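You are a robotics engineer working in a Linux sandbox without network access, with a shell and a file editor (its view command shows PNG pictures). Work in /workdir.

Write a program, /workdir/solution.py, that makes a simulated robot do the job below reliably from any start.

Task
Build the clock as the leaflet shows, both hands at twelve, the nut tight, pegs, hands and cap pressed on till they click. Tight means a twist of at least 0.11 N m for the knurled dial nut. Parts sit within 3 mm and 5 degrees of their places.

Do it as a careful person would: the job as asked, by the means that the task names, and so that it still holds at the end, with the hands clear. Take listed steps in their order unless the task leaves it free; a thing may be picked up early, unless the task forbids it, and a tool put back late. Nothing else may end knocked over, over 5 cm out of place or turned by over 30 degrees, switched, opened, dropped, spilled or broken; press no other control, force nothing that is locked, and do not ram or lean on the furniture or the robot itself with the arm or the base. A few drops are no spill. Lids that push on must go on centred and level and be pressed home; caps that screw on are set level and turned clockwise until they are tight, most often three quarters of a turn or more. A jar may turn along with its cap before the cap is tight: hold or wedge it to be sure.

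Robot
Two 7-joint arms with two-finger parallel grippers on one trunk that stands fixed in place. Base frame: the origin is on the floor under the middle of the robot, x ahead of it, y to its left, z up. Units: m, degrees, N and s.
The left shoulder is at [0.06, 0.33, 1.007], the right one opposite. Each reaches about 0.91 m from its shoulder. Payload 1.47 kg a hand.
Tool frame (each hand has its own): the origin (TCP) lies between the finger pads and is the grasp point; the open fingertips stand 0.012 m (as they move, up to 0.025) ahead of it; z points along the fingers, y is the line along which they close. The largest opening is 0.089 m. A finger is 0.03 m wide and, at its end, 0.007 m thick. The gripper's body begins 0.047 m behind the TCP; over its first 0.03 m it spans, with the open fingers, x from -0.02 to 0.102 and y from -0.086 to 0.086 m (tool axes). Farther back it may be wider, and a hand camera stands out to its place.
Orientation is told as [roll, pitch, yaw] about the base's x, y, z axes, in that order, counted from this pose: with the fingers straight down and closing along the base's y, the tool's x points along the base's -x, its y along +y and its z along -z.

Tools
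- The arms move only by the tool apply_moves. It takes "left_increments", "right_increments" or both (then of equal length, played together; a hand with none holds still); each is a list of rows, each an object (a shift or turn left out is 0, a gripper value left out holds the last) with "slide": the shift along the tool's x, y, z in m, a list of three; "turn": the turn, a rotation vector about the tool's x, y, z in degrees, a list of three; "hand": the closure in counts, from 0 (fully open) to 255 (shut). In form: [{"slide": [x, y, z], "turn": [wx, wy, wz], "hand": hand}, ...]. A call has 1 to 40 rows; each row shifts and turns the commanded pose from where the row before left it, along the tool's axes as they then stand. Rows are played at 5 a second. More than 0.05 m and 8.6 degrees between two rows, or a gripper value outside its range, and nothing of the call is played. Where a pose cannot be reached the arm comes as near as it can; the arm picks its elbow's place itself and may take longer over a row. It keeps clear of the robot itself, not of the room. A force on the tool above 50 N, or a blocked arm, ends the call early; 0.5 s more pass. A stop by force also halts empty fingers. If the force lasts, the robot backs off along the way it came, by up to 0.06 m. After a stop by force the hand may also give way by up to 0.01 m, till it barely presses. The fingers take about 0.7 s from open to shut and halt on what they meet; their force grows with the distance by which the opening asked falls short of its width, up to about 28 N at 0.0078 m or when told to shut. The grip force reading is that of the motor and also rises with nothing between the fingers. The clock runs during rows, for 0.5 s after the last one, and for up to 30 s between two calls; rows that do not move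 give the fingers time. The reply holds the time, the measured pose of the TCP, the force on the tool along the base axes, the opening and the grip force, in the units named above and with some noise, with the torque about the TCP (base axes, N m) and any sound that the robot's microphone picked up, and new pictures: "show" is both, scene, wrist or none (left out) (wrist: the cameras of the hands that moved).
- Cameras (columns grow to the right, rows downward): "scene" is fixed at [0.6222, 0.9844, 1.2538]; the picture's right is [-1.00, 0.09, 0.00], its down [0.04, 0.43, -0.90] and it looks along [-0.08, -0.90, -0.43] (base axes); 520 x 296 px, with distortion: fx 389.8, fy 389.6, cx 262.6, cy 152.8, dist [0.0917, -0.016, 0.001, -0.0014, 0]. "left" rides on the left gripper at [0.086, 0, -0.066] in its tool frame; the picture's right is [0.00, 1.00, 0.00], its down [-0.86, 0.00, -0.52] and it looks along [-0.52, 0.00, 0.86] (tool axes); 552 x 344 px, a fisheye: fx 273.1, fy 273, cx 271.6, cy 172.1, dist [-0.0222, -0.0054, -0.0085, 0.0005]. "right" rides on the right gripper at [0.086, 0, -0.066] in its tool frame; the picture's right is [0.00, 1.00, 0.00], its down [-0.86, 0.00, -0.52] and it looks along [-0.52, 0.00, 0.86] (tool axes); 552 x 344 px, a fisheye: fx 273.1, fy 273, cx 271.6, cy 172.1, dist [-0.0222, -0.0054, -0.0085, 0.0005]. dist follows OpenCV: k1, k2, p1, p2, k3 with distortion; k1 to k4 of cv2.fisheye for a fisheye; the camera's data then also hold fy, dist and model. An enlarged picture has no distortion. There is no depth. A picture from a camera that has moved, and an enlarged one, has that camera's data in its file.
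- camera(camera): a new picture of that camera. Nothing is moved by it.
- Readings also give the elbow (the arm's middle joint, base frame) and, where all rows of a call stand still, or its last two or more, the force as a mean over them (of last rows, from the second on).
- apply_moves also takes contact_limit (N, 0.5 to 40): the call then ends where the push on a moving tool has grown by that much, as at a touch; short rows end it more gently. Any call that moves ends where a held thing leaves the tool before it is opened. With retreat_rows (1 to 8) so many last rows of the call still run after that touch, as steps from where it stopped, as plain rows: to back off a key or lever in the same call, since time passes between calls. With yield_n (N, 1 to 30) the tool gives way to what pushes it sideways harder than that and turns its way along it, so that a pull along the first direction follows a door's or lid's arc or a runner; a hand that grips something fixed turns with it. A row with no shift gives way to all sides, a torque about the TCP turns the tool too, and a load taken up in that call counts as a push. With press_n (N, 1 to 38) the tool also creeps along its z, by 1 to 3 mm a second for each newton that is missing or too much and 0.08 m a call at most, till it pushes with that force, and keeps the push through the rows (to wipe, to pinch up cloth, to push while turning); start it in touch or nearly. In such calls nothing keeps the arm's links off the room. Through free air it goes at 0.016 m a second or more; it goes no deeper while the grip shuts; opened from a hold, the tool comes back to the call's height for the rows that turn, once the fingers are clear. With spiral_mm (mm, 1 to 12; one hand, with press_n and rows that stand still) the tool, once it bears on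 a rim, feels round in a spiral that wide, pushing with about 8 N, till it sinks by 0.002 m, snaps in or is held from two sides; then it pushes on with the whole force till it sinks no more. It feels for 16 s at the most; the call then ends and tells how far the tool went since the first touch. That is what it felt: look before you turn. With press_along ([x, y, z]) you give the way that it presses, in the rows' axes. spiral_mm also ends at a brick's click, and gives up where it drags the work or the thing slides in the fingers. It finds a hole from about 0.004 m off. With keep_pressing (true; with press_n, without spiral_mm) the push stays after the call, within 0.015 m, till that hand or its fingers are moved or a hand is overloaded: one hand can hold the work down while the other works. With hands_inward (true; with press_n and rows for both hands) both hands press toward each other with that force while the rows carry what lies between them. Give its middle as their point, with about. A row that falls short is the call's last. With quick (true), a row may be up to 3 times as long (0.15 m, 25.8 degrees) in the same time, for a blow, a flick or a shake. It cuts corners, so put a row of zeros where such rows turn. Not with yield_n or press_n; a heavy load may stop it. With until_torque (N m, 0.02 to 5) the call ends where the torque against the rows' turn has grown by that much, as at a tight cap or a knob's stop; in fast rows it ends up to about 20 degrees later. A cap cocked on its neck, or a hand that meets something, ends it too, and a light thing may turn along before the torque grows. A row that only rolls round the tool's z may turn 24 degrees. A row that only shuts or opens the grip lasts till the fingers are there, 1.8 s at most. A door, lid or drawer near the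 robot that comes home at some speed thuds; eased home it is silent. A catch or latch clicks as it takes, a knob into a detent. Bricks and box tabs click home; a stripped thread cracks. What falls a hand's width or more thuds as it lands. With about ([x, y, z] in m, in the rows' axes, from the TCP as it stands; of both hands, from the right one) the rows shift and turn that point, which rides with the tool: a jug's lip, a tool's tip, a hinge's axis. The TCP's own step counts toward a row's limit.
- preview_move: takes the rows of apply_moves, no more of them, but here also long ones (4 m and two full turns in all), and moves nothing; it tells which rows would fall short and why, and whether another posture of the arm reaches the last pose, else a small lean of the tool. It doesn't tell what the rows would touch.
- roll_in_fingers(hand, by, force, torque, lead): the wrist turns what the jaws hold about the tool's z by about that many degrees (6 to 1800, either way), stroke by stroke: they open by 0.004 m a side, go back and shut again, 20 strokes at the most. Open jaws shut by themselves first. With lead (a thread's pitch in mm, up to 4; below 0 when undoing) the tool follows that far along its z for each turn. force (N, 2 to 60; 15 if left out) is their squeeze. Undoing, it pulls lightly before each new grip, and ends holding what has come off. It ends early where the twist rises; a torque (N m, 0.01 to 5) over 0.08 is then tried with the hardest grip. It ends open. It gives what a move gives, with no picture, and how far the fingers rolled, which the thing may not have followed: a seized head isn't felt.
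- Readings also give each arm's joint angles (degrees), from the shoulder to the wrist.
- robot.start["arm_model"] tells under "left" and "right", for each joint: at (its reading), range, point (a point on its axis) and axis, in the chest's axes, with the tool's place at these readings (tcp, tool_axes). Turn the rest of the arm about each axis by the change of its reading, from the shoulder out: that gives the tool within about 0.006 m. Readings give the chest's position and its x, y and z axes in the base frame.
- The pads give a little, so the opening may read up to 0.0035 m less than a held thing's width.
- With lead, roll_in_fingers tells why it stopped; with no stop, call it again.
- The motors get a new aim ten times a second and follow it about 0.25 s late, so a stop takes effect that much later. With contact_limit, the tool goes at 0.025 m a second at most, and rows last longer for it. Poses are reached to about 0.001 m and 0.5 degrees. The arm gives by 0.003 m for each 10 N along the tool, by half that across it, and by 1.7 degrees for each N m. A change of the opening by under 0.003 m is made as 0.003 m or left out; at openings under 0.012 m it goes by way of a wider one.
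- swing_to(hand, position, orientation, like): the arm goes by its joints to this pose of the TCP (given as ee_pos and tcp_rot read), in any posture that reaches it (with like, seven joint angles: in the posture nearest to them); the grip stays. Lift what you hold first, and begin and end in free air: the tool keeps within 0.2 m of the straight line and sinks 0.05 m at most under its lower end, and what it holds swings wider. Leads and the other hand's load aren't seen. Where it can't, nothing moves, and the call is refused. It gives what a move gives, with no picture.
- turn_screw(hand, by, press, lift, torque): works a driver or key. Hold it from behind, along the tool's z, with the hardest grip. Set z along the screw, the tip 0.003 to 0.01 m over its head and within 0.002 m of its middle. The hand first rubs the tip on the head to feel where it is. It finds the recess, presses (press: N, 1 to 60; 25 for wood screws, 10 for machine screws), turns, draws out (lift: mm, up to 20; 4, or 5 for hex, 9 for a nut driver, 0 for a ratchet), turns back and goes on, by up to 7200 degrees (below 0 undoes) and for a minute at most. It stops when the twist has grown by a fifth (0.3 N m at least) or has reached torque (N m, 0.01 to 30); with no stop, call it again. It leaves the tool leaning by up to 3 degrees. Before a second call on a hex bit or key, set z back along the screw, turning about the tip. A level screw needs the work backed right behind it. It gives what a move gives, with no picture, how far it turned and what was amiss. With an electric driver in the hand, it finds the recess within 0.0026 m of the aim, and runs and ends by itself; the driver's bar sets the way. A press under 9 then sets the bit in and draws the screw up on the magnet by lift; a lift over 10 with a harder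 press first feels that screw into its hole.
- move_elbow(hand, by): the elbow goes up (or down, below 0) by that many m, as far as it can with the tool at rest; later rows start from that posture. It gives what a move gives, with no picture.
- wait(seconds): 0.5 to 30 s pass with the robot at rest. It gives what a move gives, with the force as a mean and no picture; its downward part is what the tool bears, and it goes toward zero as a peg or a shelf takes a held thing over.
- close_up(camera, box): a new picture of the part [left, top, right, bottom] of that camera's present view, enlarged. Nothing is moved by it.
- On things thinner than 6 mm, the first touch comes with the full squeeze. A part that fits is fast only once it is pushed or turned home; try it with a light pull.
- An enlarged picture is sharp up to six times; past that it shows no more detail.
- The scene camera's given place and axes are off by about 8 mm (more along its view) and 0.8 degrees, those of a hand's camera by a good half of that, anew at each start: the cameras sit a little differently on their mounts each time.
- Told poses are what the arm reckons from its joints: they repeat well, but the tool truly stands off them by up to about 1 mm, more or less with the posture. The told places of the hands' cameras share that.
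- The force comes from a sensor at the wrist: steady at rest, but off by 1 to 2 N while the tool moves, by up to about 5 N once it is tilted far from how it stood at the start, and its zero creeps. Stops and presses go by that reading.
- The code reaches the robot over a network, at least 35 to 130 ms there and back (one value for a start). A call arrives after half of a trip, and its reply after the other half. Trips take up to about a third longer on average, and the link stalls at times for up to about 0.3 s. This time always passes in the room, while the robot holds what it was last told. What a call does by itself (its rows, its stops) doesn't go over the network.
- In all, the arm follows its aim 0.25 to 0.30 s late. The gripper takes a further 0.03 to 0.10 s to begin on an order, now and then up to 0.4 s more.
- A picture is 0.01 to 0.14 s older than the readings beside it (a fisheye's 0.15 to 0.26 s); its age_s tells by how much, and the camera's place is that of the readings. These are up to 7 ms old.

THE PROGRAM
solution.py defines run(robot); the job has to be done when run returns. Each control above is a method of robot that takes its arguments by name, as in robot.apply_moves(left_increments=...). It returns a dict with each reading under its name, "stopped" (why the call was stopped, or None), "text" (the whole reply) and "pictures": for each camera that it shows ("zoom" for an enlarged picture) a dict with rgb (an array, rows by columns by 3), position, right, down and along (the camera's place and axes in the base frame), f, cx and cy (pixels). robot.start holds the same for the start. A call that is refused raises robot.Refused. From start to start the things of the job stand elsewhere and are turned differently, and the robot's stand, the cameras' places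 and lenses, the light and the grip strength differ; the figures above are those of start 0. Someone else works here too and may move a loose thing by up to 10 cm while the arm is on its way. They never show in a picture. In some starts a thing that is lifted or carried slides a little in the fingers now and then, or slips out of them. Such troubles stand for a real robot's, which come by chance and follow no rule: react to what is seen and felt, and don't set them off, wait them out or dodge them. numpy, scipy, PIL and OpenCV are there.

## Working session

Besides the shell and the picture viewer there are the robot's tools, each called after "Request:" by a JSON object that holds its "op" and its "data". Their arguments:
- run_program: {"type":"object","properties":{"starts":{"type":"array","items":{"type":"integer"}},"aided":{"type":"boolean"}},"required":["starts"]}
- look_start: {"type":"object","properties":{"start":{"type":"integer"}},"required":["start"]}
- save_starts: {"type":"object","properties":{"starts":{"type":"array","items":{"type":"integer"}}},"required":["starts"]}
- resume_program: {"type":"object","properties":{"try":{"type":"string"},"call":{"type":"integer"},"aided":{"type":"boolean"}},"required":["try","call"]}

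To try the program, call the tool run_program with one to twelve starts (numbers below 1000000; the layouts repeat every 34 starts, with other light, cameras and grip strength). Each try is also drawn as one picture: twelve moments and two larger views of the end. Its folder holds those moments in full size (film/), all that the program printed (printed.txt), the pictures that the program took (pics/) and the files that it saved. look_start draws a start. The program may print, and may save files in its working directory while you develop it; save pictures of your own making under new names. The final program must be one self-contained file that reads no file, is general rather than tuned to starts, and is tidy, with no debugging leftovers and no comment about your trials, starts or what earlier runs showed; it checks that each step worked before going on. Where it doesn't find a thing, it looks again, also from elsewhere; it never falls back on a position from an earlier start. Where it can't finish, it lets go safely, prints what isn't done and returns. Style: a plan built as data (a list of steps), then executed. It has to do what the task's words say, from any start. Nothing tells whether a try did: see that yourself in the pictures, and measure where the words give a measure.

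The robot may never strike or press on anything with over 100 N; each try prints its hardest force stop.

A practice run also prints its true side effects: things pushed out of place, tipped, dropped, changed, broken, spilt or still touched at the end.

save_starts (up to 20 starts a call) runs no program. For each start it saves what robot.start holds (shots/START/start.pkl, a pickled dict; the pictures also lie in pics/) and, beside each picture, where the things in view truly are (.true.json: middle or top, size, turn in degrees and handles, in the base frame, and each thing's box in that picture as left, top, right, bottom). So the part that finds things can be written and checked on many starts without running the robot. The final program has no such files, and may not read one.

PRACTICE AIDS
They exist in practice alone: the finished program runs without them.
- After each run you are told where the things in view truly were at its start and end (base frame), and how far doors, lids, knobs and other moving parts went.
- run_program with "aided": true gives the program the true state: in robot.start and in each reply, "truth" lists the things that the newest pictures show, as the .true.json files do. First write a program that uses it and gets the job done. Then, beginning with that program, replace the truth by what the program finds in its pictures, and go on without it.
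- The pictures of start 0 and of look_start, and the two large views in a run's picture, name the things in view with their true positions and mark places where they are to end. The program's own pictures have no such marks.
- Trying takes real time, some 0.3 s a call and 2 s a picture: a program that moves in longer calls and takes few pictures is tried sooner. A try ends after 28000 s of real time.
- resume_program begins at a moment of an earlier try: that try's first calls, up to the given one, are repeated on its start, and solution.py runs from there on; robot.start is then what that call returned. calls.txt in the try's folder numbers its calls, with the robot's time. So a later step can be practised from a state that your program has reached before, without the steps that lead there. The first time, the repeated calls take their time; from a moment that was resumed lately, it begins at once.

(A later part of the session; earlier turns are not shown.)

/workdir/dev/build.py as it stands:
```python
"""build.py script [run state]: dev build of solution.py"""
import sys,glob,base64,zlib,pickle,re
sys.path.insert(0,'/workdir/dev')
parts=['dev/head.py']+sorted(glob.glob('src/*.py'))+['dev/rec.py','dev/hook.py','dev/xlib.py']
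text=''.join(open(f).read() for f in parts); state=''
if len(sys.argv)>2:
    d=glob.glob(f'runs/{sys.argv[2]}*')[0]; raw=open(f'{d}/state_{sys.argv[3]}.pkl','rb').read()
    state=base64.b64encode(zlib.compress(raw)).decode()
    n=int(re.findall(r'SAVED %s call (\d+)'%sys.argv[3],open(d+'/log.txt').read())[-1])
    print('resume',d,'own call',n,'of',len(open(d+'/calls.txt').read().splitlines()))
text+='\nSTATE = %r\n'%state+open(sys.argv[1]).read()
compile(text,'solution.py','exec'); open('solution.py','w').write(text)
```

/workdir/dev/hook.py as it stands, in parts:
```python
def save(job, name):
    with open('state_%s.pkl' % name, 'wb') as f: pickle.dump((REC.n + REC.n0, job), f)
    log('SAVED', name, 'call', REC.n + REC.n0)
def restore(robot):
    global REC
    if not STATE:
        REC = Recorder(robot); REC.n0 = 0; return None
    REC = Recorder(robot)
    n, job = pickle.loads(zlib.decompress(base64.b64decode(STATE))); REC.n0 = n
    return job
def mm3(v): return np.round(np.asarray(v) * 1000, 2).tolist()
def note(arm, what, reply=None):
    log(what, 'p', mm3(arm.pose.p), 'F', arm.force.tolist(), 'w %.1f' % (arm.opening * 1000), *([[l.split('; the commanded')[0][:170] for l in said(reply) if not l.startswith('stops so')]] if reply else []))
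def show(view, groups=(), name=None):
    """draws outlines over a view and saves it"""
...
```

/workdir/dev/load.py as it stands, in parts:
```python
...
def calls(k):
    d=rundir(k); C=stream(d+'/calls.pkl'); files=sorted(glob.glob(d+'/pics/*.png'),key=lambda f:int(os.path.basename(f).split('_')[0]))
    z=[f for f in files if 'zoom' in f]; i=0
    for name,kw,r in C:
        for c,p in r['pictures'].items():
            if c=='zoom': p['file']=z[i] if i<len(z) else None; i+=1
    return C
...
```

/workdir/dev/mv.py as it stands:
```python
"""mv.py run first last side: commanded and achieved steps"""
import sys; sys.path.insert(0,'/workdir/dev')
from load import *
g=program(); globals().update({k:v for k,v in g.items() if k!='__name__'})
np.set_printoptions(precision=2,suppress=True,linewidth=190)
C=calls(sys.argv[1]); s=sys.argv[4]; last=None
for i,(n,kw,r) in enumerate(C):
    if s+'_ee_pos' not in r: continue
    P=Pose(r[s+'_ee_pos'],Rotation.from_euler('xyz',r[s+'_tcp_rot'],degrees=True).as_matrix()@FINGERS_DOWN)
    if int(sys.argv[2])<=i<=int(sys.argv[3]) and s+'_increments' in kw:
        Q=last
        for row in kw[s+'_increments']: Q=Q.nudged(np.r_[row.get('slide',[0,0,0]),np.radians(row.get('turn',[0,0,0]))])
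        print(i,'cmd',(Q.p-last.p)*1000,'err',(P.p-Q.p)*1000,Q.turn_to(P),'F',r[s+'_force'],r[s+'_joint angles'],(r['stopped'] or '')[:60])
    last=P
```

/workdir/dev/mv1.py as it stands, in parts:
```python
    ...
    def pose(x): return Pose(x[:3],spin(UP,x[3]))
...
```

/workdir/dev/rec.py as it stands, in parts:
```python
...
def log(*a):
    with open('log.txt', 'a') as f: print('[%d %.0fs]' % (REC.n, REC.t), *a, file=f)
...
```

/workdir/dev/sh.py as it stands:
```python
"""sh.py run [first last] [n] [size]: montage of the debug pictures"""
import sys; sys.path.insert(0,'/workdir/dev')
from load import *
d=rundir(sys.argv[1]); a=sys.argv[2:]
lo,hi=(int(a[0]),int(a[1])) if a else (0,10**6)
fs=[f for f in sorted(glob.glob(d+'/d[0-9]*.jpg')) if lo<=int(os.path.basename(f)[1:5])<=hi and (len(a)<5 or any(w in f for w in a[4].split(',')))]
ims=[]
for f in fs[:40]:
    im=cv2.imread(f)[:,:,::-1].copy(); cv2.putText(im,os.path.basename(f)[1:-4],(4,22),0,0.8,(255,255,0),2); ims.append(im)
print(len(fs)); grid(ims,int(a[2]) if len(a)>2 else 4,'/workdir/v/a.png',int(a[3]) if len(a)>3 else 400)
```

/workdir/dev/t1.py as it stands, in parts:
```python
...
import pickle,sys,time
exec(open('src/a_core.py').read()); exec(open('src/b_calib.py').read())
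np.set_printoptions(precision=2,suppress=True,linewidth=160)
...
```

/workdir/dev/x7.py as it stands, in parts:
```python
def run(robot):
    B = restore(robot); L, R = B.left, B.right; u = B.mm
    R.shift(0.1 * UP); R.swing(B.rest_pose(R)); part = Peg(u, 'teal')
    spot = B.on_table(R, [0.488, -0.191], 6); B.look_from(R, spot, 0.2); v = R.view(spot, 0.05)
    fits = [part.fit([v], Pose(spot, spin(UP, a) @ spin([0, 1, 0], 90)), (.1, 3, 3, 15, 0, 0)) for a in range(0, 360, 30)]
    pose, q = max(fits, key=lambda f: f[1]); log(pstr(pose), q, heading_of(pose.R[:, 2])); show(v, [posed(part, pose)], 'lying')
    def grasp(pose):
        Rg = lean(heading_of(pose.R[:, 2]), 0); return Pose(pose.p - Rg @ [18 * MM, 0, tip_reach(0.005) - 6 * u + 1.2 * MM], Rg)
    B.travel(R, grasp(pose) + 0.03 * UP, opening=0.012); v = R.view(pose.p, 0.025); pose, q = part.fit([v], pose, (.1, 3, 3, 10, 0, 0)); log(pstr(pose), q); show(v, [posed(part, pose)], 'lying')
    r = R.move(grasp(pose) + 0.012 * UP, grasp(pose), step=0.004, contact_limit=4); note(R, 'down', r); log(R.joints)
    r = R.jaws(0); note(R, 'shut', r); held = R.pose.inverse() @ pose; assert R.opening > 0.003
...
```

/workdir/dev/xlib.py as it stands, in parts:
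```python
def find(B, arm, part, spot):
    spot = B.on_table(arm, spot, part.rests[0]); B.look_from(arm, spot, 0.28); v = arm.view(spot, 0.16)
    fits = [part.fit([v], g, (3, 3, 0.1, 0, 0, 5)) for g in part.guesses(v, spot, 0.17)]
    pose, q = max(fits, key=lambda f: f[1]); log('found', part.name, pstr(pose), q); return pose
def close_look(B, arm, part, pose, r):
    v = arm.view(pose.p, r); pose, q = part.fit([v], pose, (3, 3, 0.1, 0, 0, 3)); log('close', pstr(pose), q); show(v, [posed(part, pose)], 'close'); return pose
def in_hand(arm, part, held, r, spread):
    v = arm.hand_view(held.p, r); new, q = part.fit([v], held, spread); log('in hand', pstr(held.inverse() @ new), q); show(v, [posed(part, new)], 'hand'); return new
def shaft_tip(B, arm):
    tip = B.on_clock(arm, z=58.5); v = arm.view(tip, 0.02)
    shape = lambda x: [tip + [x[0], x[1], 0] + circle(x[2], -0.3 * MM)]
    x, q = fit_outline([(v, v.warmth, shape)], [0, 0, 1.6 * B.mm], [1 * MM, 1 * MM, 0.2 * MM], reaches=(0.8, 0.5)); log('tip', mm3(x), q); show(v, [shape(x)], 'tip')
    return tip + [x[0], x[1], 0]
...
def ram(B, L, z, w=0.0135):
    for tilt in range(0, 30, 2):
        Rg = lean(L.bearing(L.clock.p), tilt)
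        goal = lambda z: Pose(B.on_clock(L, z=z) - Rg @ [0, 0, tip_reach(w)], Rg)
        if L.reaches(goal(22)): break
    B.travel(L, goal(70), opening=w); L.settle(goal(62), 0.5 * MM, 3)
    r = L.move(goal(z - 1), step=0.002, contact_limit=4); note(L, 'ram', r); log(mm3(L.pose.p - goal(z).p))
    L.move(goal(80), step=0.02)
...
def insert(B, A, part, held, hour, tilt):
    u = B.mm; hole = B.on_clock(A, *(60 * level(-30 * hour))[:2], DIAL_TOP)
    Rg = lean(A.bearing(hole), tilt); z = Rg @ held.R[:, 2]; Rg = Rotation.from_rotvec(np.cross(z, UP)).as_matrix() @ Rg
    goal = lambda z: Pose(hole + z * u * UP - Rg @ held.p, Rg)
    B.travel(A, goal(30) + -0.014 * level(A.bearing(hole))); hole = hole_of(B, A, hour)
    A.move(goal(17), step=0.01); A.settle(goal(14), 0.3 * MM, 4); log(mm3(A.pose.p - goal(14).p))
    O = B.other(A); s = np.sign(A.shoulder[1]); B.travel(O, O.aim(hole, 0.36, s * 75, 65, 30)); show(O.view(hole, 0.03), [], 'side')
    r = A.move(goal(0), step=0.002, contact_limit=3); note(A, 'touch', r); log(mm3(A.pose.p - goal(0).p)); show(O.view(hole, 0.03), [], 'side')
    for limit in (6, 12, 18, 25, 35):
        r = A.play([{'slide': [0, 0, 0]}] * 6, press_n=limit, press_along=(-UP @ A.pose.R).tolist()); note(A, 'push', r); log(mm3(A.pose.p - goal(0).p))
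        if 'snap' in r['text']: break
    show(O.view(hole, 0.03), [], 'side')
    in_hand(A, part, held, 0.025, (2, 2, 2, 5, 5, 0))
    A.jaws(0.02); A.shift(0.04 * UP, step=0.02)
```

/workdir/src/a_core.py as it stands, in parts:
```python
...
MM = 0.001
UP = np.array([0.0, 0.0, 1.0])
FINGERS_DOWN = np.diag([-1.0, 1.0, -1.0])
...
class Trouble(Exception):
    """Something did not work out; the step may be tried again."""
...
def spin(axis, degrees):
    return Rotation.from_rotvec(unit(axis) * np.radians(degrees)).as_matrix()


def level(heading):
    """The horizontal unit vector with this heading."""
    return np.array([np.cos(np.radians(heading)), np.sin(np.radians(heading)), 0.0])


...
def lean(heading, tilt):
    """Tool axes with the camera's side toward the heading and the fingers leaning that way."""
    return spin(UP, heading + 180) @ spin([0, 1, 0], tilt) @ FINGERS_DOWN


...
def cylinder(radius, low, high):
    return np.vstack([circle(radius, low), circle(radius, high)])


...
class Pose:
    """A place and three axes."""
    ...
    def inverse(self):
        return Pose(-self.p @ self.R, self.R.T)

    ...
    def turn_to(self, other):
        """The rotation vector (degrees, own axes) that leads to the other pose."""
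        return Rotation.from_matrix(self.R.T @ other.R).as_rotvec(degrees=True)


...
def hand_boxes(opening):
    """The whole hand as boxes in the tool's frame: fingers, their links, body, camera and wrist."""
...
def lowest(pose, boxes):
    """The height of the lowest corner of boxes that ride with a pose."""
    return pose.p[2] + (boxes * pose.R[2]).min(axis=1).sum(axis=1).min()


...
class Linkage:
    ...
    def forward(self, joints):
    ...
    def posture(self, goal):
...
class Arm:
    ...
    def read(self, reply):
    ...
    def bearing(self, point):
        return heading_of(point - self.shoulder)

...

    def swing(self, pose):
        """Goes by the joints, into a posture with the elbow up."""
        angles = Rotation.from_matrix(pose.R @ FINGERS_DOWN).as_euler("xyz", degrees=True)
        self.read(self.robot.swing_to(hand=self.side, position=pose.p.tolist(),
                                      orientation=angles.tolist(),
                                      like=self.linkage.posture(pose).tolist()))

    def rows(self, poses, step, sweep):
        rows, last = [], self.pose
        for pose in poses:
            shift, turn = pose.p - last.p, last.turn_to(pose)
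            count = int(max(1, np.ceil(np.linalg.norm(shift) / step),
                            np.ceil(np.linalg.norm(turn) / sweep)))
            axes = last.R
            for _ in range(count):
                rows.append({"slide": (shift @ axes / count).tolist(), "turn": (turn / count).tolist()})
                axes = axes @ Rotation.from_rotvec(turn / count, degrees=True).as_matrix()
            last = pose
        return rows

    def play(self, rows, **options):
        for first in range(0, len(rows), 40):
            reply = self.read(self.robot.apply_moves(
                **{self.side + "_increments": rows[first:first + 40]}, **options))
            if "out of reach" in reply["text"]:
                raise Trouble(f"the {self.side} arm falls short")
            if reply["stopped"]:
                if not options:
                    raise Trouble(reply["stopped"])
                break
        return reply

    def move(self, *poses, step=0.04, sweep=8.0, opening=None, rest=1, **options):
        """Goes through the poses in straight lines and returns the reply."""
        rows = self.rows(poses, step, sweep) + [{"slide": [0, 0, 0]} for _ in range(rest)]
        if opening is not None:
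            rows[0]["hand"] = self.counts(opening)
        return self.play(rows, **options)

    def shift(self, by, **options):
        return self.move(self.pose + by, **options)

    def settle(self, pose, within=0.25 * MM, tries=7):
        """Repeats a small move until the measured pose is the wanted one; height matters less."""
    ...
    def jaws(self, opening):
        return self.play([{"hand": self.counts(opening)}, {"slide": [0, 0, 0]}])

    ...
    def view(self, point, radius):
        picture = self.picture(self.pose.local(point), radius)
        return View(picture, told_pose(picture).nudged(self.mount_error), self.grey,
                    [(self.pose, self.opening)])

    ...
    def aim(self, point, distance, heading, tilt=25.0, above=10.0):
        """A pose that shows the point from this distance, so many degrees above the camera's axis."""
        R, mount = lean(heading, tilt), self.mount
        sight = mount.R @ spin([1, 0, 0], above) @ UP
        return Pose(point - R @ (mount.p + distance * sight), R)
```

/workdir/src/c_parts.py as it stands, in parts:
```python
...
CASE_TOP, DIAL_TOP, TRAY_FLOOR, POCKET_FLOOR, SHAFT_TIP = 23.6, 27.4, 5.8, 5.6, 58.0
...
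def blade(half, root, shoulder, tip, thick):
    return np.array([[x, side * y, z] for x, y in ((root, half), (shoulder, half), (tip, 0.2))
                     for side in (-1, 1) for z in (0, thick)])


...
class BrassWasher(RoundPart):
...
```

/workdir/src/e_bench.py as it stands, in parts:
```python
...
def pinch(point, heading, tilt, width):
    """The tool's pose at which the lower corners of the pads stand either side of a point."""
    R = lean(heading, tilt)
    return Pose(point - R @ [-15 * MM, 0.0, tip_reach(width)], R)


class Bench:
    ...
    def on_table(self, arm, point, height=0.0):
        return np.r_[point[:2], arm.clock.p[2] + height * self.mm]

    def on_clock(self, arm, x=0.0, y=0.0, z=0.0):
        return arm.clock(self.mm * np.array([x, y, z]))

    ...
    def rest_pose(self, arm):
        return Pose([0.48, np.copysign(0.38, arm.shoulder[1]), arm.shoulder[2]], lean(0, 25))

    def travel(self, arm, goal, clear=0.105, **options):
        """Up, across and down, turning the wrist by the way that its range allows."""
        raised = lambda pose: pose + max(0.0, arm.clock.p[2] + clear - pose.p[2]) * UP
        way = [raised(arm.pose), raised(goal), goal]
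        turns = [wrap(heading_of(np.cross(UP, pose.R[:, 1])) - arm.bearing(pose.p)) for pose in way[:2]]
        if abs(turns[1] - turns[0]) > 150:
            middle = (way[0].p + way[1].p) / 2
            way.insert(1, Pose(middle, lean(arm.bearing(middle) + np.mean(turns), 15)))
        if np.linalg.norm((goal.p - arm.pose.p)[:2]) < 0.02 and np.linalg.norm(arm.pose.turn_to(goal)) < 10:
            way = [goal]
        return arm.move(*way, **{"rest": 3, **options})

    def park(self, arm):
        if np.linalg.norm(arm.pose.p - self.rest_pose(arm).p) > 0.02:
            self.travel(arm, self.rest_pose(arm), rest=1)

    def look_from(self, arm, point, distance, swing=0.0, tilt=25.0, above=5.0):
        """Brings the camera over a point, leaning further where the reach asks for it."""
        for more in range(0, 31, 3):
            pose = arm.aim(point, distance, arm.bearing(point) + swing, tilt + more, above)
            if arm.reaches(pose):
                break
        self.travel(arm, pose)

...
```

View /workdir/v/a.png

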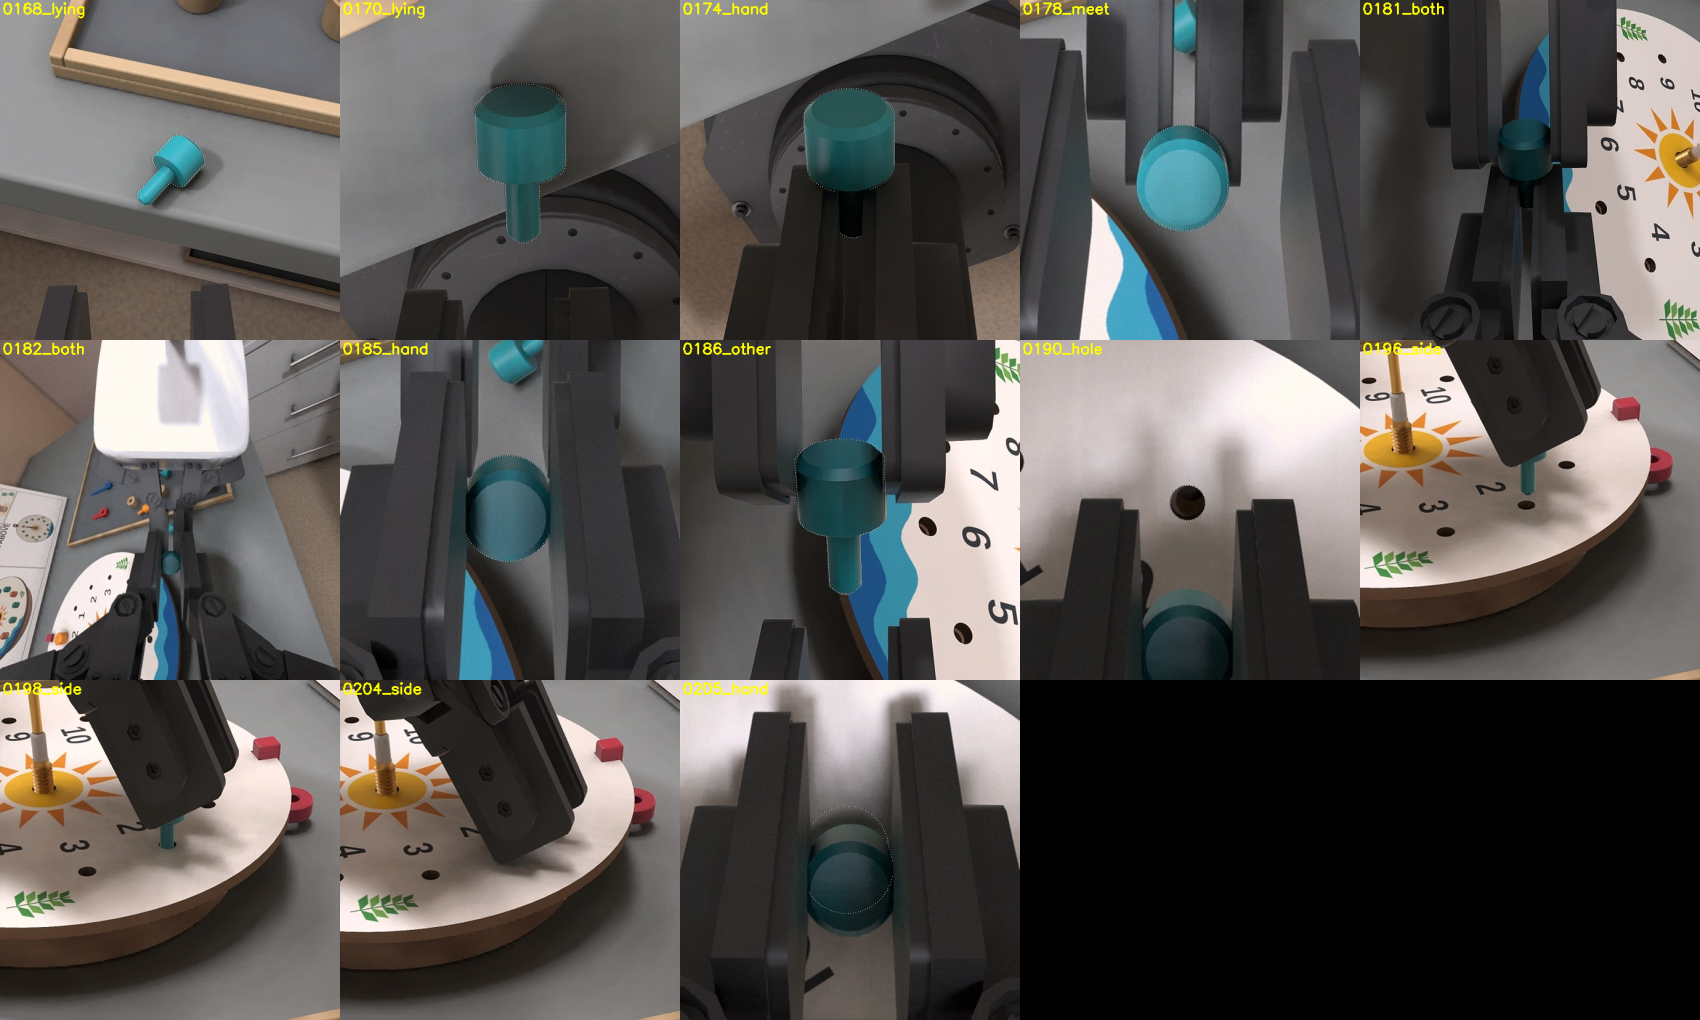

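```bash
cd /workdir && python - <<'E'
s=open('src/a_core.py').read()
a=s.index("    def swing(self, pose):"); b=s.index("    def rows(self")
s=s[:a]+'''    def swing(self, goal, floor):
        """Goes by the joints, elbow up, to a pose over the goal, with the hand above the floor all the way."""
        boxes = hand_boxes(self.opening)
        for spare in np.arange(0.01, 0.2, 0.02):
            if lowest(self.pose, boxes) < floor + spare - 0.005:
                self.shift((floor + spare - lowest(self.pose, boxes)) * UP, step=0.025, rest=0)
            end = goal + max(0.0, floor + spare - lowest(goal, boxes)) * UP
            joints = self.linkage.posture(end)
            if all(lowest(self.linkage.forward(np.radians(angles))[0], boxes) > floor - 0.005
                   for angles in np.linspace(self.joints, joints, 12)):
                break
        turn = Rotation.from_matrix(end.R @ FINGERS_DOWN).as_euler("xyz", degrees=True)
        self.checked(self.robot.swing_to(hand=self.side, position=end.p.tolist(),
                                         orientation=turn.tolist(), like=joints.tolist()))

'''+s[b:]
a=s.index("    def play(self, rows"); b=s.index("    def move(self")
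s=s[:a]+'''    def checked(self, reply, may_stop=False):
        self.read(reply)
        if "out of reach" in reply["text"]:
            raise Trouble(f"the {self.side} arm falls short")
        if reply["stopped"] and not may_stop:
            raise Trouble(reply["stopped"])
        return reply

    def play(self, rows, **options):
        for first in range(0, len(rows), 40):
            reply = self.robot.apply_moves(**{self.side + "_increments": rows[first:first + 40]}, **options)
            if self.checked(reply, may_stop=bool(options))["stopped"]:
                break
        return reply

'''+s[b:]
open('src/a_core.py','w').write(s)
s=open('src/e_bench.py').read()
a=s.index("    def travel(self"); b=s.index("    def park(self")
s=s[:a]+'''    def travel(self, arm, goal, clear=0.08, **options):
        """Up, across and down."""
        if np.linalg.norm((goal.p - arm.pose.p)[:2]) > 0.02 or np.linalg.norm(arm.pose.turn_to(goal)) > 10:
            arm.swing(goal, arm.clock.p[2] + clear)
        return arm.move(goal, **{"rest": 3, "step": 0.025, **options})

'''+s[b:]
open('src/e_bench.py','w').write(s)
E
cat >> src/c_parts.py <<'E'


class Nut(RoundPart):
    name, radius, height = "nut", 9.6, 7.9

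    def field(self, view):
        return view.warmth


class Cap(RoundPart):
    name, colour, radius, height = "cap", "yellow", 6.0, 10.0


class HourHand(Part):
    name, colour, radius, height = "hour hand", "red", 7.9, 7.0
    pieces = [cylinder(radius, 0, height), blade(3.8, 5, 25, 33.3, 2.4)]


class MinuteHand(Part):
    name, colour, radius, height = "minute hand", "blue", 6.75, 6.3
    pieces = [cylinder(radius, 0, height), blade(2.9, 5, 43, 51, 1.5)]
E
cat > dev/x8.py <<'E'
def run(robot):
    B = restore(robot); L, R = B.left, B.right; u = B.mm
    hole = B.on_clock(L, *(60 * level(-60))[:2], DIAL_TOP)
    goal = lambda z: pinch(hole + (9.5 + z) * u * UP, L.bearing(hole), 20, 0)
    B.travel(L, goal(15), opening=0.0); r = L.move(goal(0), step=0.002, contact_limit=3); note(L, 'touch', r); log(mm3(L.pose.p - goal(0).p)); show(R.view(hole, 0.03), [], 'side')
    for limit in (6, 12, 16, 20, 24, 28, 35):
        r = L.play([{'slide': [0, 0, 0]}] * 6, press_n=limit, press_along=(-UP @ L.pose.R).tolist()); note(L, 'push', r); log(mm3(L.pose.p - goal(0).p))
        if 'snap' in r['text']: break
    show(R.view(hole, 0.03), [], 'side'); L.shift(0.03 * UP)
    tilt = 45; part = BrassWasher(u); L.jaws(0.03); pose = find(B, L, part, [0.54, 0.40]); log(L.joints)
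    grasp = lambda pose: pinch(pose.p - 3 * MM * UP, L.bearing(pose.p), tilt, 19.8 * u)
    B.travel(L, grasp(pose) + 0.025 * UP, opening=0.03); pose = close_look(B, L, part, pose, 0.025)
    r = L.move(grasp(pose) + 0.008 * UP, grasp(pose), step=0.004, contact_limit=6); note(L, 'down', r)
    r = L.jaws(0); note(L, 'shut', r); held = L.pose.inverse() @ Pose(pose.p, spin(UP, L.bearing(pose.p)))
    r = L.shift(0.012 * UP, step=0.003); r = L.shift(0.05 * UP, step=0.015, rest=3); note(L, 'up', r)
    held = in_hand(L, part, held, 0.025, (2, 2, 0.3, 2, 3, 0)); shaft = B.on_clock(L)
    def goal(z):
        Rg = lean(L.bearing(L.clock.p), tilt); return Pose(B.on_table(L, shaft, z) - Rg @ held.p, Rg)
    B.travel(L, goal(63)); shaft = shaft_tip(B, L); side = lambda: show(R.view(B.on_clock(R, z=42), 0.03), [], 'side')
    r = L.move(goal(60), goal(40), step=0.004, contact_limit=3); note(L, 'thread', r); L.settle(goal(39), 0.4 * MM, 3); side()
    r = L.move(goal(31), step=0.002, contact_limit=3); note(L, 'thread', r); log(mm3(L.pose.p - goal(27.4).p)); side()
    L.jaws(0.03); L.shift(0.05 * UP); side(); ram(B, L, 29); side(); B.park(L)
    save(B, 'brass')
    for P, spot in ((Nut, [0.754, -0.393]), (Cap, [0.8, -0.371]), (HourHand, [0.76, -0.177]), (MinuteHand, [0.773, -0.238])):
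        spot = B.on_table(R, spot, 9); B.look_from(R, spot, 0.18, tilt=20, above=15); show(R.view(spot, 0.02), [], P.name)
        B.look_from(R, spot, 0.2, tilt=70, above=15); show(R.view(spot, 0.02), [], P.name) if lowest(R.pose, hand_boxes(0.01)) > R.clock.p[2] + 0.03 else log('LOW')
E
python - <<'E'
s=open('/workdir/dev/x8.py').read()
s=s.replace("B.look_from(R, spot, 0.2, tilt=70, above=15); show(R.view(spot, 0.02), [], P.name) if lowest(R.pose, hand_boxes(0.01)) > R.clock.p[2] + 0.03 else log('LOW')","g = R.aim(spot, 0.26, R.bearing(spot), 50, 30); assert lowest(g, hand_boxes(0.02)) > R.clock.p[2] + 0.04; B.travel(R, g); show(R.view(spot, 0.02), [], P.name)").replace("0.26, R.b","0.3, R.b")
open('/workdir/dev/x8.py','w').write(s)
E
python dev/build.py dev/x8.py 023 peg2
```

```text
resume runs/023_start11 own call 207 of 207
```

Request:
{"op": "resume_program", "data": {"try": "023_start11", "call": 207}}

```text
start 11: the program crashed; ended at 316 s after 12 calls; force stops 0; side effects: ck dial is still touched; ck peg5 is still touched; picture: runs/024_start11/film.png
truly, at the start (base frame, m): clock case middle [0.701, 0.008, 0.754], turned -87.0 degrees; clock movement middle [0.563, 0.239, 0.771], turned -85.0 degrees; printed clock dial middle [0.704, 0.333, 0.781], turned -85.0 degrees; rubber washer middle [0.544, 0.331, 0.753], turned -85.0 degrees; brass washer middle [0.538, 0.407, 0.753], turned -85.0 degrees; teal hour peg middle [0.541, -0.273, 0.75], turned 146.0 degrees; teal hour peg middle [0.567, -0.334, 0.757], turned -87.0 degrees; orange hour peg middle [0.621, -0.28, 0.757], turned -87.0 degrees; teal hour peg middle [0.599, -0.121, 0.743], turned 114.0 degrees; teal hour peg middle [0.488, -0.191, 0.743], turned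 68.0 degrees; orange hour peg middle [0.651, -0.156, 0.75], turned 35.0 degrees; teal hour peg middle [0.616, -0.215, 0.75], turned 15.0 degrees; teal hour peg middle [0.604, -0.336, 0.75], turned -100.0 degrees; orange hour peg middle [0.727, -0.344, 0.75], turned 14.0 degrees; teal hour peg middle [0.675, -0.226, 0.757], turned -87.0 degrees; teal hour peg middle [0.654, -0.296, 0.75], turned -2.0 degrees
truly, at the end (base frame, m): clock case middle [0.703, 0.01, 0.754], turned -86.0 degrees; clock movement middle [0.69, 0.009, 0.772], turned -86.0 degrees; printed clock dial middle [0.684, 0.009, 0.764], turned -86.0 degrees; brass washer middle [0.538, 0.408, 0.753], turned -86.0 degrees; teal hour peg middle [0.541, -0.273, 0.75], turned 89.0 degrees; teal hour peg middle [0.567, -0.335, 0.757], turned -87.0 degrees; teal hour peg middle [0.599, -0.121, 0.743], turned 114.0 degrees; teal hour peg middle [0.72, -0.046, 0.765], turned -155.0 degrees; orange hour peg middle [0.651, -0.157, 0.75], turned 108.0 degrees; teal hour peg middle [0.616, -0.216, 0.75], turned 62.0 degrees; teal hour peg middle [0.604, -0.337, 0.75], turned 150.0 degrees; orange hour peg middle [0.727, -0.344, 0.75], turned 61.0 degrees; teal hour peg middle [0.675, -0.227, 0.757], turned -87.0 degrees; teal hour peg middle [0.654, -0.297, 0.75], turned 42.0 degrees; orange hour peg middle [0.562, -0.232, 0.757], turned -87.0 degrees; knurled dial nut middle [0.754, -0.393, 0.747], turned 100.0 degrees
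Traceback (most recent call last):
  File "solution.py", line 1065, in run
    show(R.view(hole, 0.03), [], 'side'); L.shift(0.03 * UP)
                                          ~~~~~~~^^^^^^^^^^^
  File "solution.py", line 469, in shift
    return self.move(self.pose + by, **options)
           ~~~~~~~~~^^^^^^^^^^^^^^^^^^^^^^^^^^^
  File "solution.py", line 466, in move
    return self.play(rows, **options)
           ~~~~~~~~~^^^^^^^^^^^^^^^^^
  File "solution.py", line 457, in play
    if self.checked(reply, may_stop=bool(options))["stopped"]:
       ~~~~~~~~~~~~^^^^^^^^^^^^^^^^^^^^^^^^^^^^^^^
  File "solution.py", line 449, in checked
    raise Trouble(f"the {self.side} arm falls short")
sol.Trouble: the left arm falls short
```

```bash
cd /workdir && cat runs/024_start11/log.txt | cut -c1-320; python dev/sh.py 024 0 999 6 300
```

```text
[2 303s] touch p [722.4, -45.4, 809.5] F [1.2, -1.1, -1.3] w 13.0 []
[2 303s] [1.12, 5.12, 3.84]
[4 305s] push p [722.5, -45.6, 806.6] F [0.1, -0.9, 5.1] w 13.0 []
[4 305s] [1.22, 4.92, 0.94]
[5 307s] push p [722.7, -45.6, 806.5] F [-1.4, 0.4, 12.1] w 13.0 []
[5 307s] [1.42, 4.92, 0.84]
[6 308s] push p [722.9, -45.7, 806.4] F [-2.3, 1.5, 15.5] w 13.0 []
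[6 308s] [1.62, 4.82, 0.74]
[7 310s] push p [723.5, -46.1, 805.8] F [-1.9, 1.4, 20.0] w 13.0 []
[7 310s] [2.22, 4.42, 0.14]
[8 312s] push p [723.9, -46.4, 805.3] F [-2.7, 2.2, 24.5] w 13.0 []
[8 312s] [2.62, 4.12, -0.36]
[9 314s] push p [724.3, -46.7, 805.1] F [-2.3, 2.3, 27.7] w 13.3 []
[9 314s] [3.02, 3.82, -0.56]
[10 315s] push p [724.1, -48.0, 795.1] F [-4.4, 2.9, 33.0] w 13.3 ['heard: snap']
[10 315s] [2.82, 2.52, -10.56]
2
```

View /workdir/v/a.png

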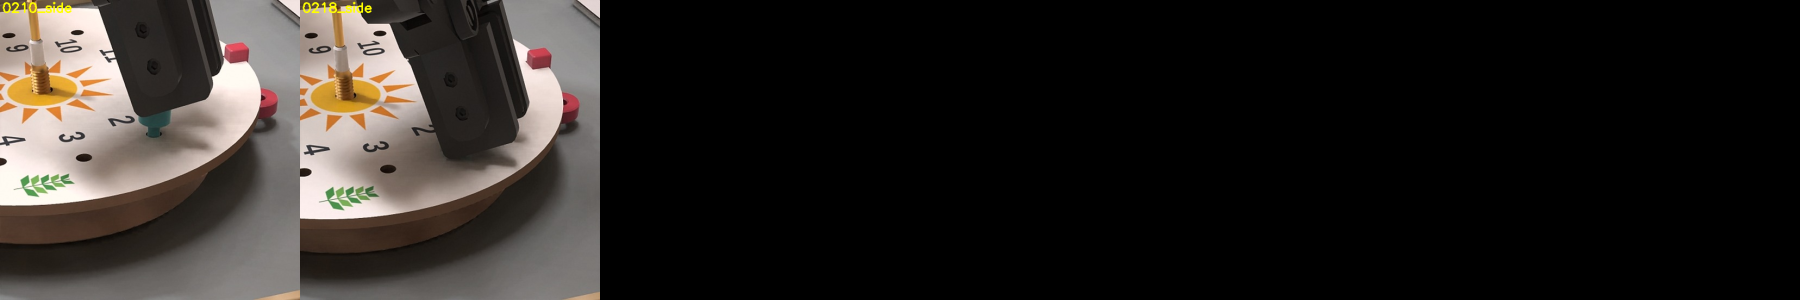

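```bash
cd /workdir && python dev/mv.py 024 0 13 left | cut -c1-220; python - <<'E'
import sys; sys.path.insert(0,'dev')
from load import *
C=calls('024')
for i in (1,2,12):
    n,kw,r=C[i]; print(i,len(kw['left_increments']),kw['left_increments'][0],r['left_opening'],r['left_grasp_force'],r['left_elbow'],r['right_elbow'],[l for l in r['text'].split('\n') if not l.startswith(('left_','right_','time','chest'))])
E
```

```text
1 cmd [ 6.48 -4.22 18.55] err [-0.68  0.32 -2.35] [-0.26  1.2  -0.37] F [0.5, -0.5, -2.1] [175.1, -87.0, -91.7, 61.8, -96.3, 71.0, 29.0] 
2 cmd [  0.88  -0.22 -14.04] err [1.12 5.12 3.84] [ 0.07  0.6  -0.19] F [1.2, -1.1, -1.3] [175.1, -88.9, -90.1, 61.4, -98.5, 72.1, 28.3] 
4 cmd [0. 0. 0.] err [ 0.1 -0.2 -2.9] [-0.1  0.2  0. ] F [0.1, -0.9, 5.1] [175.0, -89.1, -90.3, 61.5, -98.7, 71.6, 28.4] 
5 cmd [0. 0. 0.] err [ 0.2  0.  -0.1] [-0.06  0.2  -0.09] F [-1.4, 0.4, 12.1] [175.0, -89.2, -90.3, 61.5, -98.7, 71.4, 28.4] 
6 cmd [0. 0. 0.] err [ 0.2 -0.1 -0.1] [0. 0. 0.] F [-2.3, 1.5, 15.5] [175.0, -89.2, -90.4, 61.4, -98.7, 71.3, 28.3] 
7 cmd [0. 0. 0.] err [ 0.6 -0.4 -0.6] [-0.   0.3  0. ] F [-1.9, 1.4, 20.0] [174.9, -89.3, -90.4, 61.6, -98.9, 71.0, 28.5] 
8 cmd [0. 0. 0.] err [ 0.4 -0.3 -0.5] [0.  0.1 0. ] F [-2.7, 2.2, 24.5] [175.0, -89.3, -90.5, 61.4, -99.0, 70.8, 28.4] 
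9 cmd [0. 0. 0.] err [ 0.4 -0.3 -0.2] [-0.   0.3  0. ] F [-2.3, 2.3, 27.7] [174.9, -89.4, -90.6, 61.6, -99.2, 70.5, 28.6] 
10 cmd [0. 0. 0.] err [ -0.2  -1.3 -10. ] [ 0.  -0.1 -0. ] F [-4.4, 2.9, 33.0] [175.3, -90.1, -91.2, 61.1, -99.5, 69.7, 28.6] 
12 cmd [ 0.  0. 30.] err [  0.2   0.1 -29.9] [ 0.1 -0.2 -0. ] F [-2.4, 1.6, 2.3] [175.3, -90.0, -91.3, 61.1, -99.3, 69.8, 28.6] 
1 5 {'slide': [0.007874207423199147, 0.00013892544624760227, -0.006242746495711062], 'turn': [-0.0960043976023687, -4.500737163868389, -0.2115832564969268], 'hand': 255} 0.013 27.4 [0.3558, 0.303, 1.0209] [0.321, -0.2931, 1.1451] ["left joints allow a turn about the tool's z of: [200.0, -140.0]"]
2 9 {'slide': [-0.0005332783831304103, -4.1400370011304585e-05, 0.0016758712428869321], 'turn': [0.03236388501101427, -0.150162327014791, 0.04639093170017248]} 0.013 27.8 [0.3561, 0.3033, 1.013] [0.321, -0.2931, 1.1451] ["left joints allow a turn about the tool's z of: [200.0, -140.0]"]
12 2 {'slide': [0.011043736580540347, 9.736576818922768e-05, -0.027893124641151647], 'turn': [0.0, 0.0, 0.0]} 0.0133 27.9 [0.356, 0.3021, 1.006] [0.321, -0.2931, 1.1451] ['left hand out of reach, approached as far as the arm can: row 1 (row 1: joint 1 at its end (1 is at the shoulder); short by 0.004 m and 1.0 degrees)', "left joints allow a turn about the tool's z of: [200.0, -140.0]"]
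```

```bash
cd /workdir && python dev/mv.py 023 39 43 left | cut -c1-220;  python dev/mv.py 022 16 22 right | cut -c1-200; python - <<'E'
s=open('dev/xlib.py').read()
s=s.replace("for limit in (6, 12, 18, 25, 35):","for limit in (12,):")
open('dev/xlib.py','w').write(s)
a=open('dev/x7.py').read(); b=open('dev/x8.py').read().split('\n',2)[2]
b=b.replace("B.travel(L, goal(15), opening=0.0)","L.jaws(0); B.travel(L, goal(15))")
open('dev/x9.py','w').write(a.replace("R.shift(0.1 * UP); R.swing(B.rest_pose(R)); ","")+b)
E
python dev/build.py dev/x9.py 022 peg1
```

```text
39 cmd [0. 0. 0.] err [ 0.4  0.1 -4.3] [ 0.15  0.2  -0.09] F [-4.1, 4.1, 34.5] [168.1, -84.3, -102.1, 74.2, -99.6, 54.9, 38.0] 
42 cmd [0. 0. 0.] err [0.2 0.3 0.3] [-0.1 -0.1  0. ] F [0.5, 0.1, 0.7] [168.0, -84.0, -102.2, 74.4, -99.2, 54.9, 38.0] 
43 cmd [ 0.  0. 40.] err [ -2.2   1.3 -32. ] [ 0.25 -1.2   0.09] F [0.7, -0.3, 0.2] [168.1, -83.0, -101.7, 74.4, -97.6, 56.7, 37.3] 
16 cmd [ -0.44  -0.32 -18.56] err [ 0.14 -0.48 12.46] [-0.12  0.09 -0.05] F [0.8, -0.1, -1.5] [175.4, -68.8, -125.7, 67.4, -68.2, 45.1, 30.3] stopped in row 6 (right hand): the force on the tool chang
17 cmd [ -0.14   0.48 -12.46] err [ 0.34 -0.88  9.16] [ 0.19 -0.01  0.13] F [0.3, -0.3, -0.5] [175.4, -69.4, -125.6, 67.1, -68.2, 45.1, 30.1] stopped in row 7 (right hand): the force on the tool chang
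18 cmd [-0.34  0.88 -9.16] err [ 1.14 -0.28  8.56] [0.04 0.29 0.21] F [-1.2, -3.0, 9.3] [175.5, -69.5, -125.8, 67.1, -68.7, 44.7, 30.6] 
19 cmd [-1.14  0.28 -8.56] err [1.24 0.22 3.26] [-0.23  0.59 -0.23] F [-0.4, -3.3, 12.3] [175.0, -70.8, -124.3, 67.0, -71.6, 45.1, 31.3] 
21 cmd [0. 0. 0.] err [-1.2  0.1  0.5] [-0.06 -0.1  -0.09] F [-0.3, -0.4, -0.2] [174.9, -70.6, -124.2, 67.4, -71.6, 45.2, 31.4] 
22 cmd [ 0.  0. 40.] err [ -1.1   0.8 -12.7] [ 0.1 -0.7 -0. ] F [0.1, -0.7, -0.3] [174.6, -68.6, -122.2, 67.1, -69.6, 48.6, 30.0] 
resume runs/022_start11 own call 164 of 200
```

Request:
{"op": "resume_program", "data": {"try": "022_start11", "call": 164}}

```text
start 11: the program crashed; ended at 238 s after 7 calls; force stops 0; side effects: none; picture: runs/025_start11/film.png
truly, at the start (base frame, m): clock case middle [0.701, 0.008, 0.754], turned -87.0 degrees; clock movement middle [0.563, 0.239, 0.771], turned -85.0 degrees; printed clock dial middle [0.704, 0.333, 0.781], turned -85.0 degrees; rubber washer middle [0.544, 0.331, 0.753], turned -85.0 degrees; brass washer middle [0.538, 0.407, 0.753], turned -85.0 degrees; teal hour peg middle [0.541, -0.273, 0.75], turned 146.0 degrees; teal hour peg middle [0.567, -0.334, 0.757], turned -87.0 degrees; orange hour peg middle [0.621, -0.28, 0.757], turned -87.0 degrees; teal hour peg middle [0.599, -0.121, 0.743], turned 114.0 degrees; teal hour peg middle [0.488, -0.191, 0.743], turned 68.0 degrees; orange hour peg middle [0.651, -0.156, 0.75], turned 35.0 degrees; teal hour peg middle [0.616, -0.215, 0.75], turned 15.0 degrees; teal hour peg middle [0.604, -0.336, 0.75], turned -100.0 degrees; orange hour peg middle [0.727, -0.344, 0.75], turned 14.0 degrees; teal hour peg middle [0.675,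 -0.226, 0.757], turned -87.0 degrees; teal hour peg middle [0.654, -0.296, 0.75], turned -2.0 degrees
truly, at the end (base frame, m): clock case middle [0.7, 0.009, 0.754], turned -87.0 degrees; clock movement middle [0.687, 0.008, 0.772], turned -87.0 degrees; printed clock dial middle [0.681, 0.008, 0.764], turned -87.0 degrees; brass washer middle [0.538, 0.408, 0.753], turned -86.0 degrees; teal hour peg middle [0.541, -0.273, 0.75], turned 89.0 degrees; teal hour peg middle [0.567, -0.335, 0.757], turned -87.0 degrees; orange hour peg middle [0.747, 0.011, 0.765], turned -66.0 degrees; teal hour peg middle [0.599, -0.121, 0.743], turned 114.0 degrees; teal hour peg middle [0.488, -0.191, 0.743], turned 68.0 degrees; orange hour peg middle [0.651, -0.157, 0.75], turned 108.0 degrees; teal hour peg middle [0.616, -0.216, 0.75], turned 62.0 degrees; teal hour peg middle [0.604, -0.337, 0.75], turned 150.0 degrees; orange hour peg middle [0.727, -0.344, 0.75], turned 61.0 degrees; teal hour peg middle [0.675, -0.227, 0.757], turned -87.0 degrees; teal hour peg middle [0.654, -0.297, 0.75], turned 42.0 degrees; orange hour peg middle [0.562, -0.232, 0.757], turned -87.0 degrees
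Traceback (most recent call last):
  File "solution.py", line 1065, in run
    B.travel(R, grasp(pose) + 0.03 * UP, opening=0.012); v = R.view(pose.p, 0.025); pose, q = part.fit([v], pose, (.1, 3, 3, 10, 0, 0)); log(pstr(pose), q); show(v, [posed(part, pose)], 'lying')
    ~~~~~~~~^^^^^^^^^^^^^^^^^^^^^^^^^^^^^^^^^^^^^^^^^^^
  File "solution.py", line 876, in travel
    arm.swing(goal, arm.clock.p[2] + clear)
    ~~~~~~~~~^^^^^^^^^^^^^^^^^^^^^^^^^^^^^^
  File "solution.py", line 423, in swing
    self.shift((floor + spare - lowest(self.pose, boxes)) * UP, step=0.025, rest=0)
    ~~~~~~~~~~^^^^^^^^^^^^^^^^^^^^^^^^^^^^^^^^^^^^^^^^^^^^^^^^^^^^^^^^^^^^^^^^^^^^^
  File "solution.py", line 469, in shift
    return self.move(self.pose + by, **options)
           ~~~~~~~~~^^^^^^^^^^^^^^^^^^^^^^^^^^^
  File "solution.py", line 466, in move
    return self.play(rows, **options)
           ~~~~~~~~~^^^^^^^^^^^^^^^^^
  File "solution.py", line 457, in play
    if self.checked(reply, may_stop=bool(options))["stopped"]:
       ~~~~~~~~~~~~^^^^^^^^^^^^^^^^^^^^^^^^^^^^^^^
  File "solution.py", line 449, in checked
    raise Trouble(f"the {self.side} arm falls short")
sol.Trouble: the right arm falls short
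```

```bash
cd /workdir && cat runs/025_start11/log.txt | cut -c1-250 | tail -n +7; python dev/sh.py 025 195 999 6 300
```

```text
0Traceback (most recent call last):
  File "/workdir/dev/sh.py", line 10, in <module>
    print(len(fs)); grid(ims,int(a[2]) if len(a)>2 else 4,'/workdir/v/a.png',int(a[3]) if len(a)>3 else 400)
                    ~~~~^^^^^^^^^^^^^^^^^^^^^^^^^^^^^^^^^^^^^^^^^^^^^^^^^^^^^^^^^^^^^^^^^^^^^^^^^^^^^^^^^^^^
  File "/workdir/dev/load.py", line 34, in grid
    h=max(i.shape[0] for i in ims); w=max(i.shape[1] for i in ims)
ValueError: max() iterable argument is empty
```

View /workdir/v/a.png

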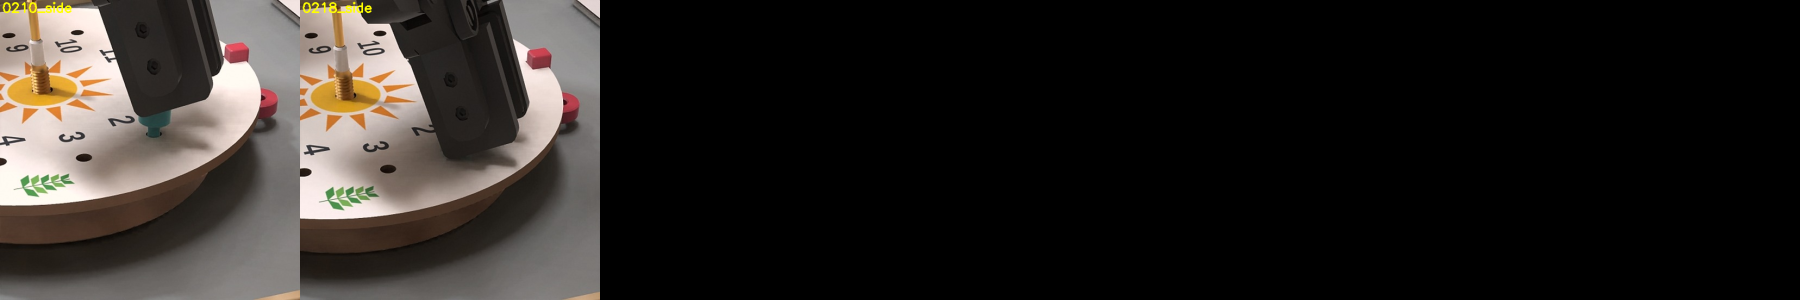

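```bash
cd /workdir && python dev/mv.py 025 0 9 right | cut -c1-200; python - <<'E'
import sys; sys.path.insert(0,'dev')
from load import *
C=calls('025')
for i,(n,kw,r) in enumerate(C):
    if 'right_ee_pos' in r: print(i,n,r['time'],r['right_ee_pos'],r['right_joint angles'],np.round(kw.get('like',[])),[l[:200] for l in r['text'].split('\n') if not l.startswith(('left_','right_','time','chest','right joints'))][:2] if i else '')
for run,s,idx in (('023','left',(39,42,43)),('022','right',(19,21,22))):
  C=calls(run)
  for i in idx:
    n,kw,r=C[i]; print(i,r['time'],r[s+'_ee_pos'],r[s+'_opening'],[np.round(x.get('slide',0),4).tolist() for x in kw[s+'_increments']][:3],[l[:200] for l in r['text'].split('\n') if not l.startswith(('left_','right_','time','chest'))])
E
```

```text
1 cmd [ 0.    0.   29.64] err [ 0.2  -0.7   0.16] [0. 0. 0.] F [0.0, -0.2, -0.2] [174.1, -66.5, -120.4, 66.8, -68.1, 51.2, 28.9] 
3 cmd [ -0.07   0.43 -53.17] err [-0.63  0.17 -0.73] [-0.26 -0.    0.18] F [0.2, -0.5, 0.3] [20.7, 33.9, 0.0, 173.1, 2.4, -82.0, 1.4] 
5 cmd [ 0.    0.   53.71] err [0.3  0.2  0.59] [ 0.06  0.   -0.11] F [0.4, -0.8, -0.3] [20.8, 10.5, 0.3, 179.7, 3.1, -65.1, 0.5] 
6 cmd [ 0.    0.   19.42] err [ 1.    0.6  -0.42] [-0.02  0.   -0.06] F [0.0, -0.1, 0.2] [21.0, 1.1, 0.6, 181.2, 3.8, -57.3, 0.0] 
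7 cmd [ 0.    0.   20.44] err [  1.    -0.3  -20.64] [-0.08 -0.    0.06] F [0.2, -0.5, -0.2] [20.9, 1.3, 0.5, 181.0, 3.6, -57.4, 0.0] 
0 start 228.0 [0.7461, 0.0125, 0.8269] [174.6, -68.6, -122.2, 67.1, -69.6, 48.6, 30.0] [] 
1 apply_moves 228.9 [0.7463, 0.0118, 0.8567] [174.1, -66.5, -120.4, 66.8, -68.1, 51.2, 28.9] [] []
2 swing_to 233.5 [0.4068, -0.2116, 0.8548] [20.4, 11.0, -0.5, 179.6, 1.5, -65.6, 0.4] [ 20.  11.   0. 179.   2. -65.   1.] []
3 apply_moves 235.2 [0.4061, -0.211, 0.8009] [20.7, 33.9, 0.0, 173.1, 2.4, -82.0, 1.4] [] []
5 apply_moves 236.8 [0.4064, -0.2108, 0.8552] [20.8, 10.5, 0.3, 179.7, 3.1, -65.1, 0.5] [] []
6 apply_moves 237.7 [0.4074, -0.2102, 0.8742] [21.0, 1.1, 0.6, 181.2, 3.8, -57.3, 0.0] [] []
7 apply_moves 238.5 [0.4084, -0.2105, 0.874] [20.9, 1.3, 0.5, 181.0, 3.6, -57.4, 0.0] [] ['right hand out of reach, approached as far as the arm can: row 1 (row 1: joint 4 at its end (1 is at the shoulder); short by 0.021 m and 0.0 degrees)']
39 295.4 [0.7168, -0.0479, 0.7952] 0.0133 [[0, 0, 0], [0, 0, 0], [0, 0, 0]] ["left joints allow a turn about the tool's z of: [210.0, -140.0]"]
42 297.6 [0.717, -0.0476, 0.7955] 0.0202 [0, [0, 0, 0]] ["left joints allow a turn about the tool's z of: [210.0, -140.0]"]
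43 299.0 [0.7148, -0.0463, 0.8035] 0.0202 [[0.0067, -0.0, -0.0115], [0.0067, -0.0, -0.0115], [0.0067, -0.0, -0.0115]] ["left joints allow a turn about the tool's z of: [210.0, -140.0]"]
19 224.5 [0.7484, 0.0115, 0.7993] 0.0133 [[-0.0009, -0.0001, 0.0015], [-0.0009, -0.0001, 0.0015], [-0.0009, -0.0001, 0.0015]] ["right joints allow a turn about the tool's z of: [140.0, -200.0]", 'heard: snap']
21 226.6 [0.7472, 0.0116, 0.7998] 0.0202 [0, [0, 0, 0]] ["right joints allow a turn about the tool's z of: [140.0, -200.0]"]
22 228.0 [0.7461, 0.0124, 0.8271] 0.0202 [[0.0059, 0.0001, -0.0119], [0.0059, 0.0001, -0.0119], [0.0059, 0.0001, -0.0119]] ["right joints allow a turn about the tool's z of: [140.0, -200.0]"]
```

```bash
cd /workdir && python - <<'E'
s=open('src/e_bench.py').read()
s=s.replace("for more in range(0, 31, 3):","for more in sorted(range(-30, 31, 3), key=abs):")
open('src/e_bench.py','w').write(s)
s=open('dev/xlib.py').read()
a=s.index("    r = A.move(goal(0), step=0.002, contact_limit=3)"); b=s.index("    in_hand(A, part, held, 0.025, (2, 2, 2")
s=s[:a]+"    r = A.move(goal(-10), step=0.002, contact_limit=10); note(A, 'in', r); log(mm3(A.pose.p - goal(0).p)); show(O.view(hole, 0.03), [], 'side')\n"+s[b:]
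open('dev/xlib.py','w').write(s)
s=open('dev/x9.py').read()
s=s.replace("L.play([{'slide': [0, 0, 0]}] * 6, press_n=limit, press_along=(-UP @ L.pose.R).tolist())","L.shift(-0.02 * UP, step=0.001, contact_limit=limit)").replace("(6, 12, 16, 20, 24, 28, 35)","(10, 14, 18, 22, 26, 30, 35)")
open('dev/x9.py','w').write(s)
E
python dev/build.py dev/x9.py 022 peg1
```

```text
resume runs/022_start11 own call 164 of 200
```

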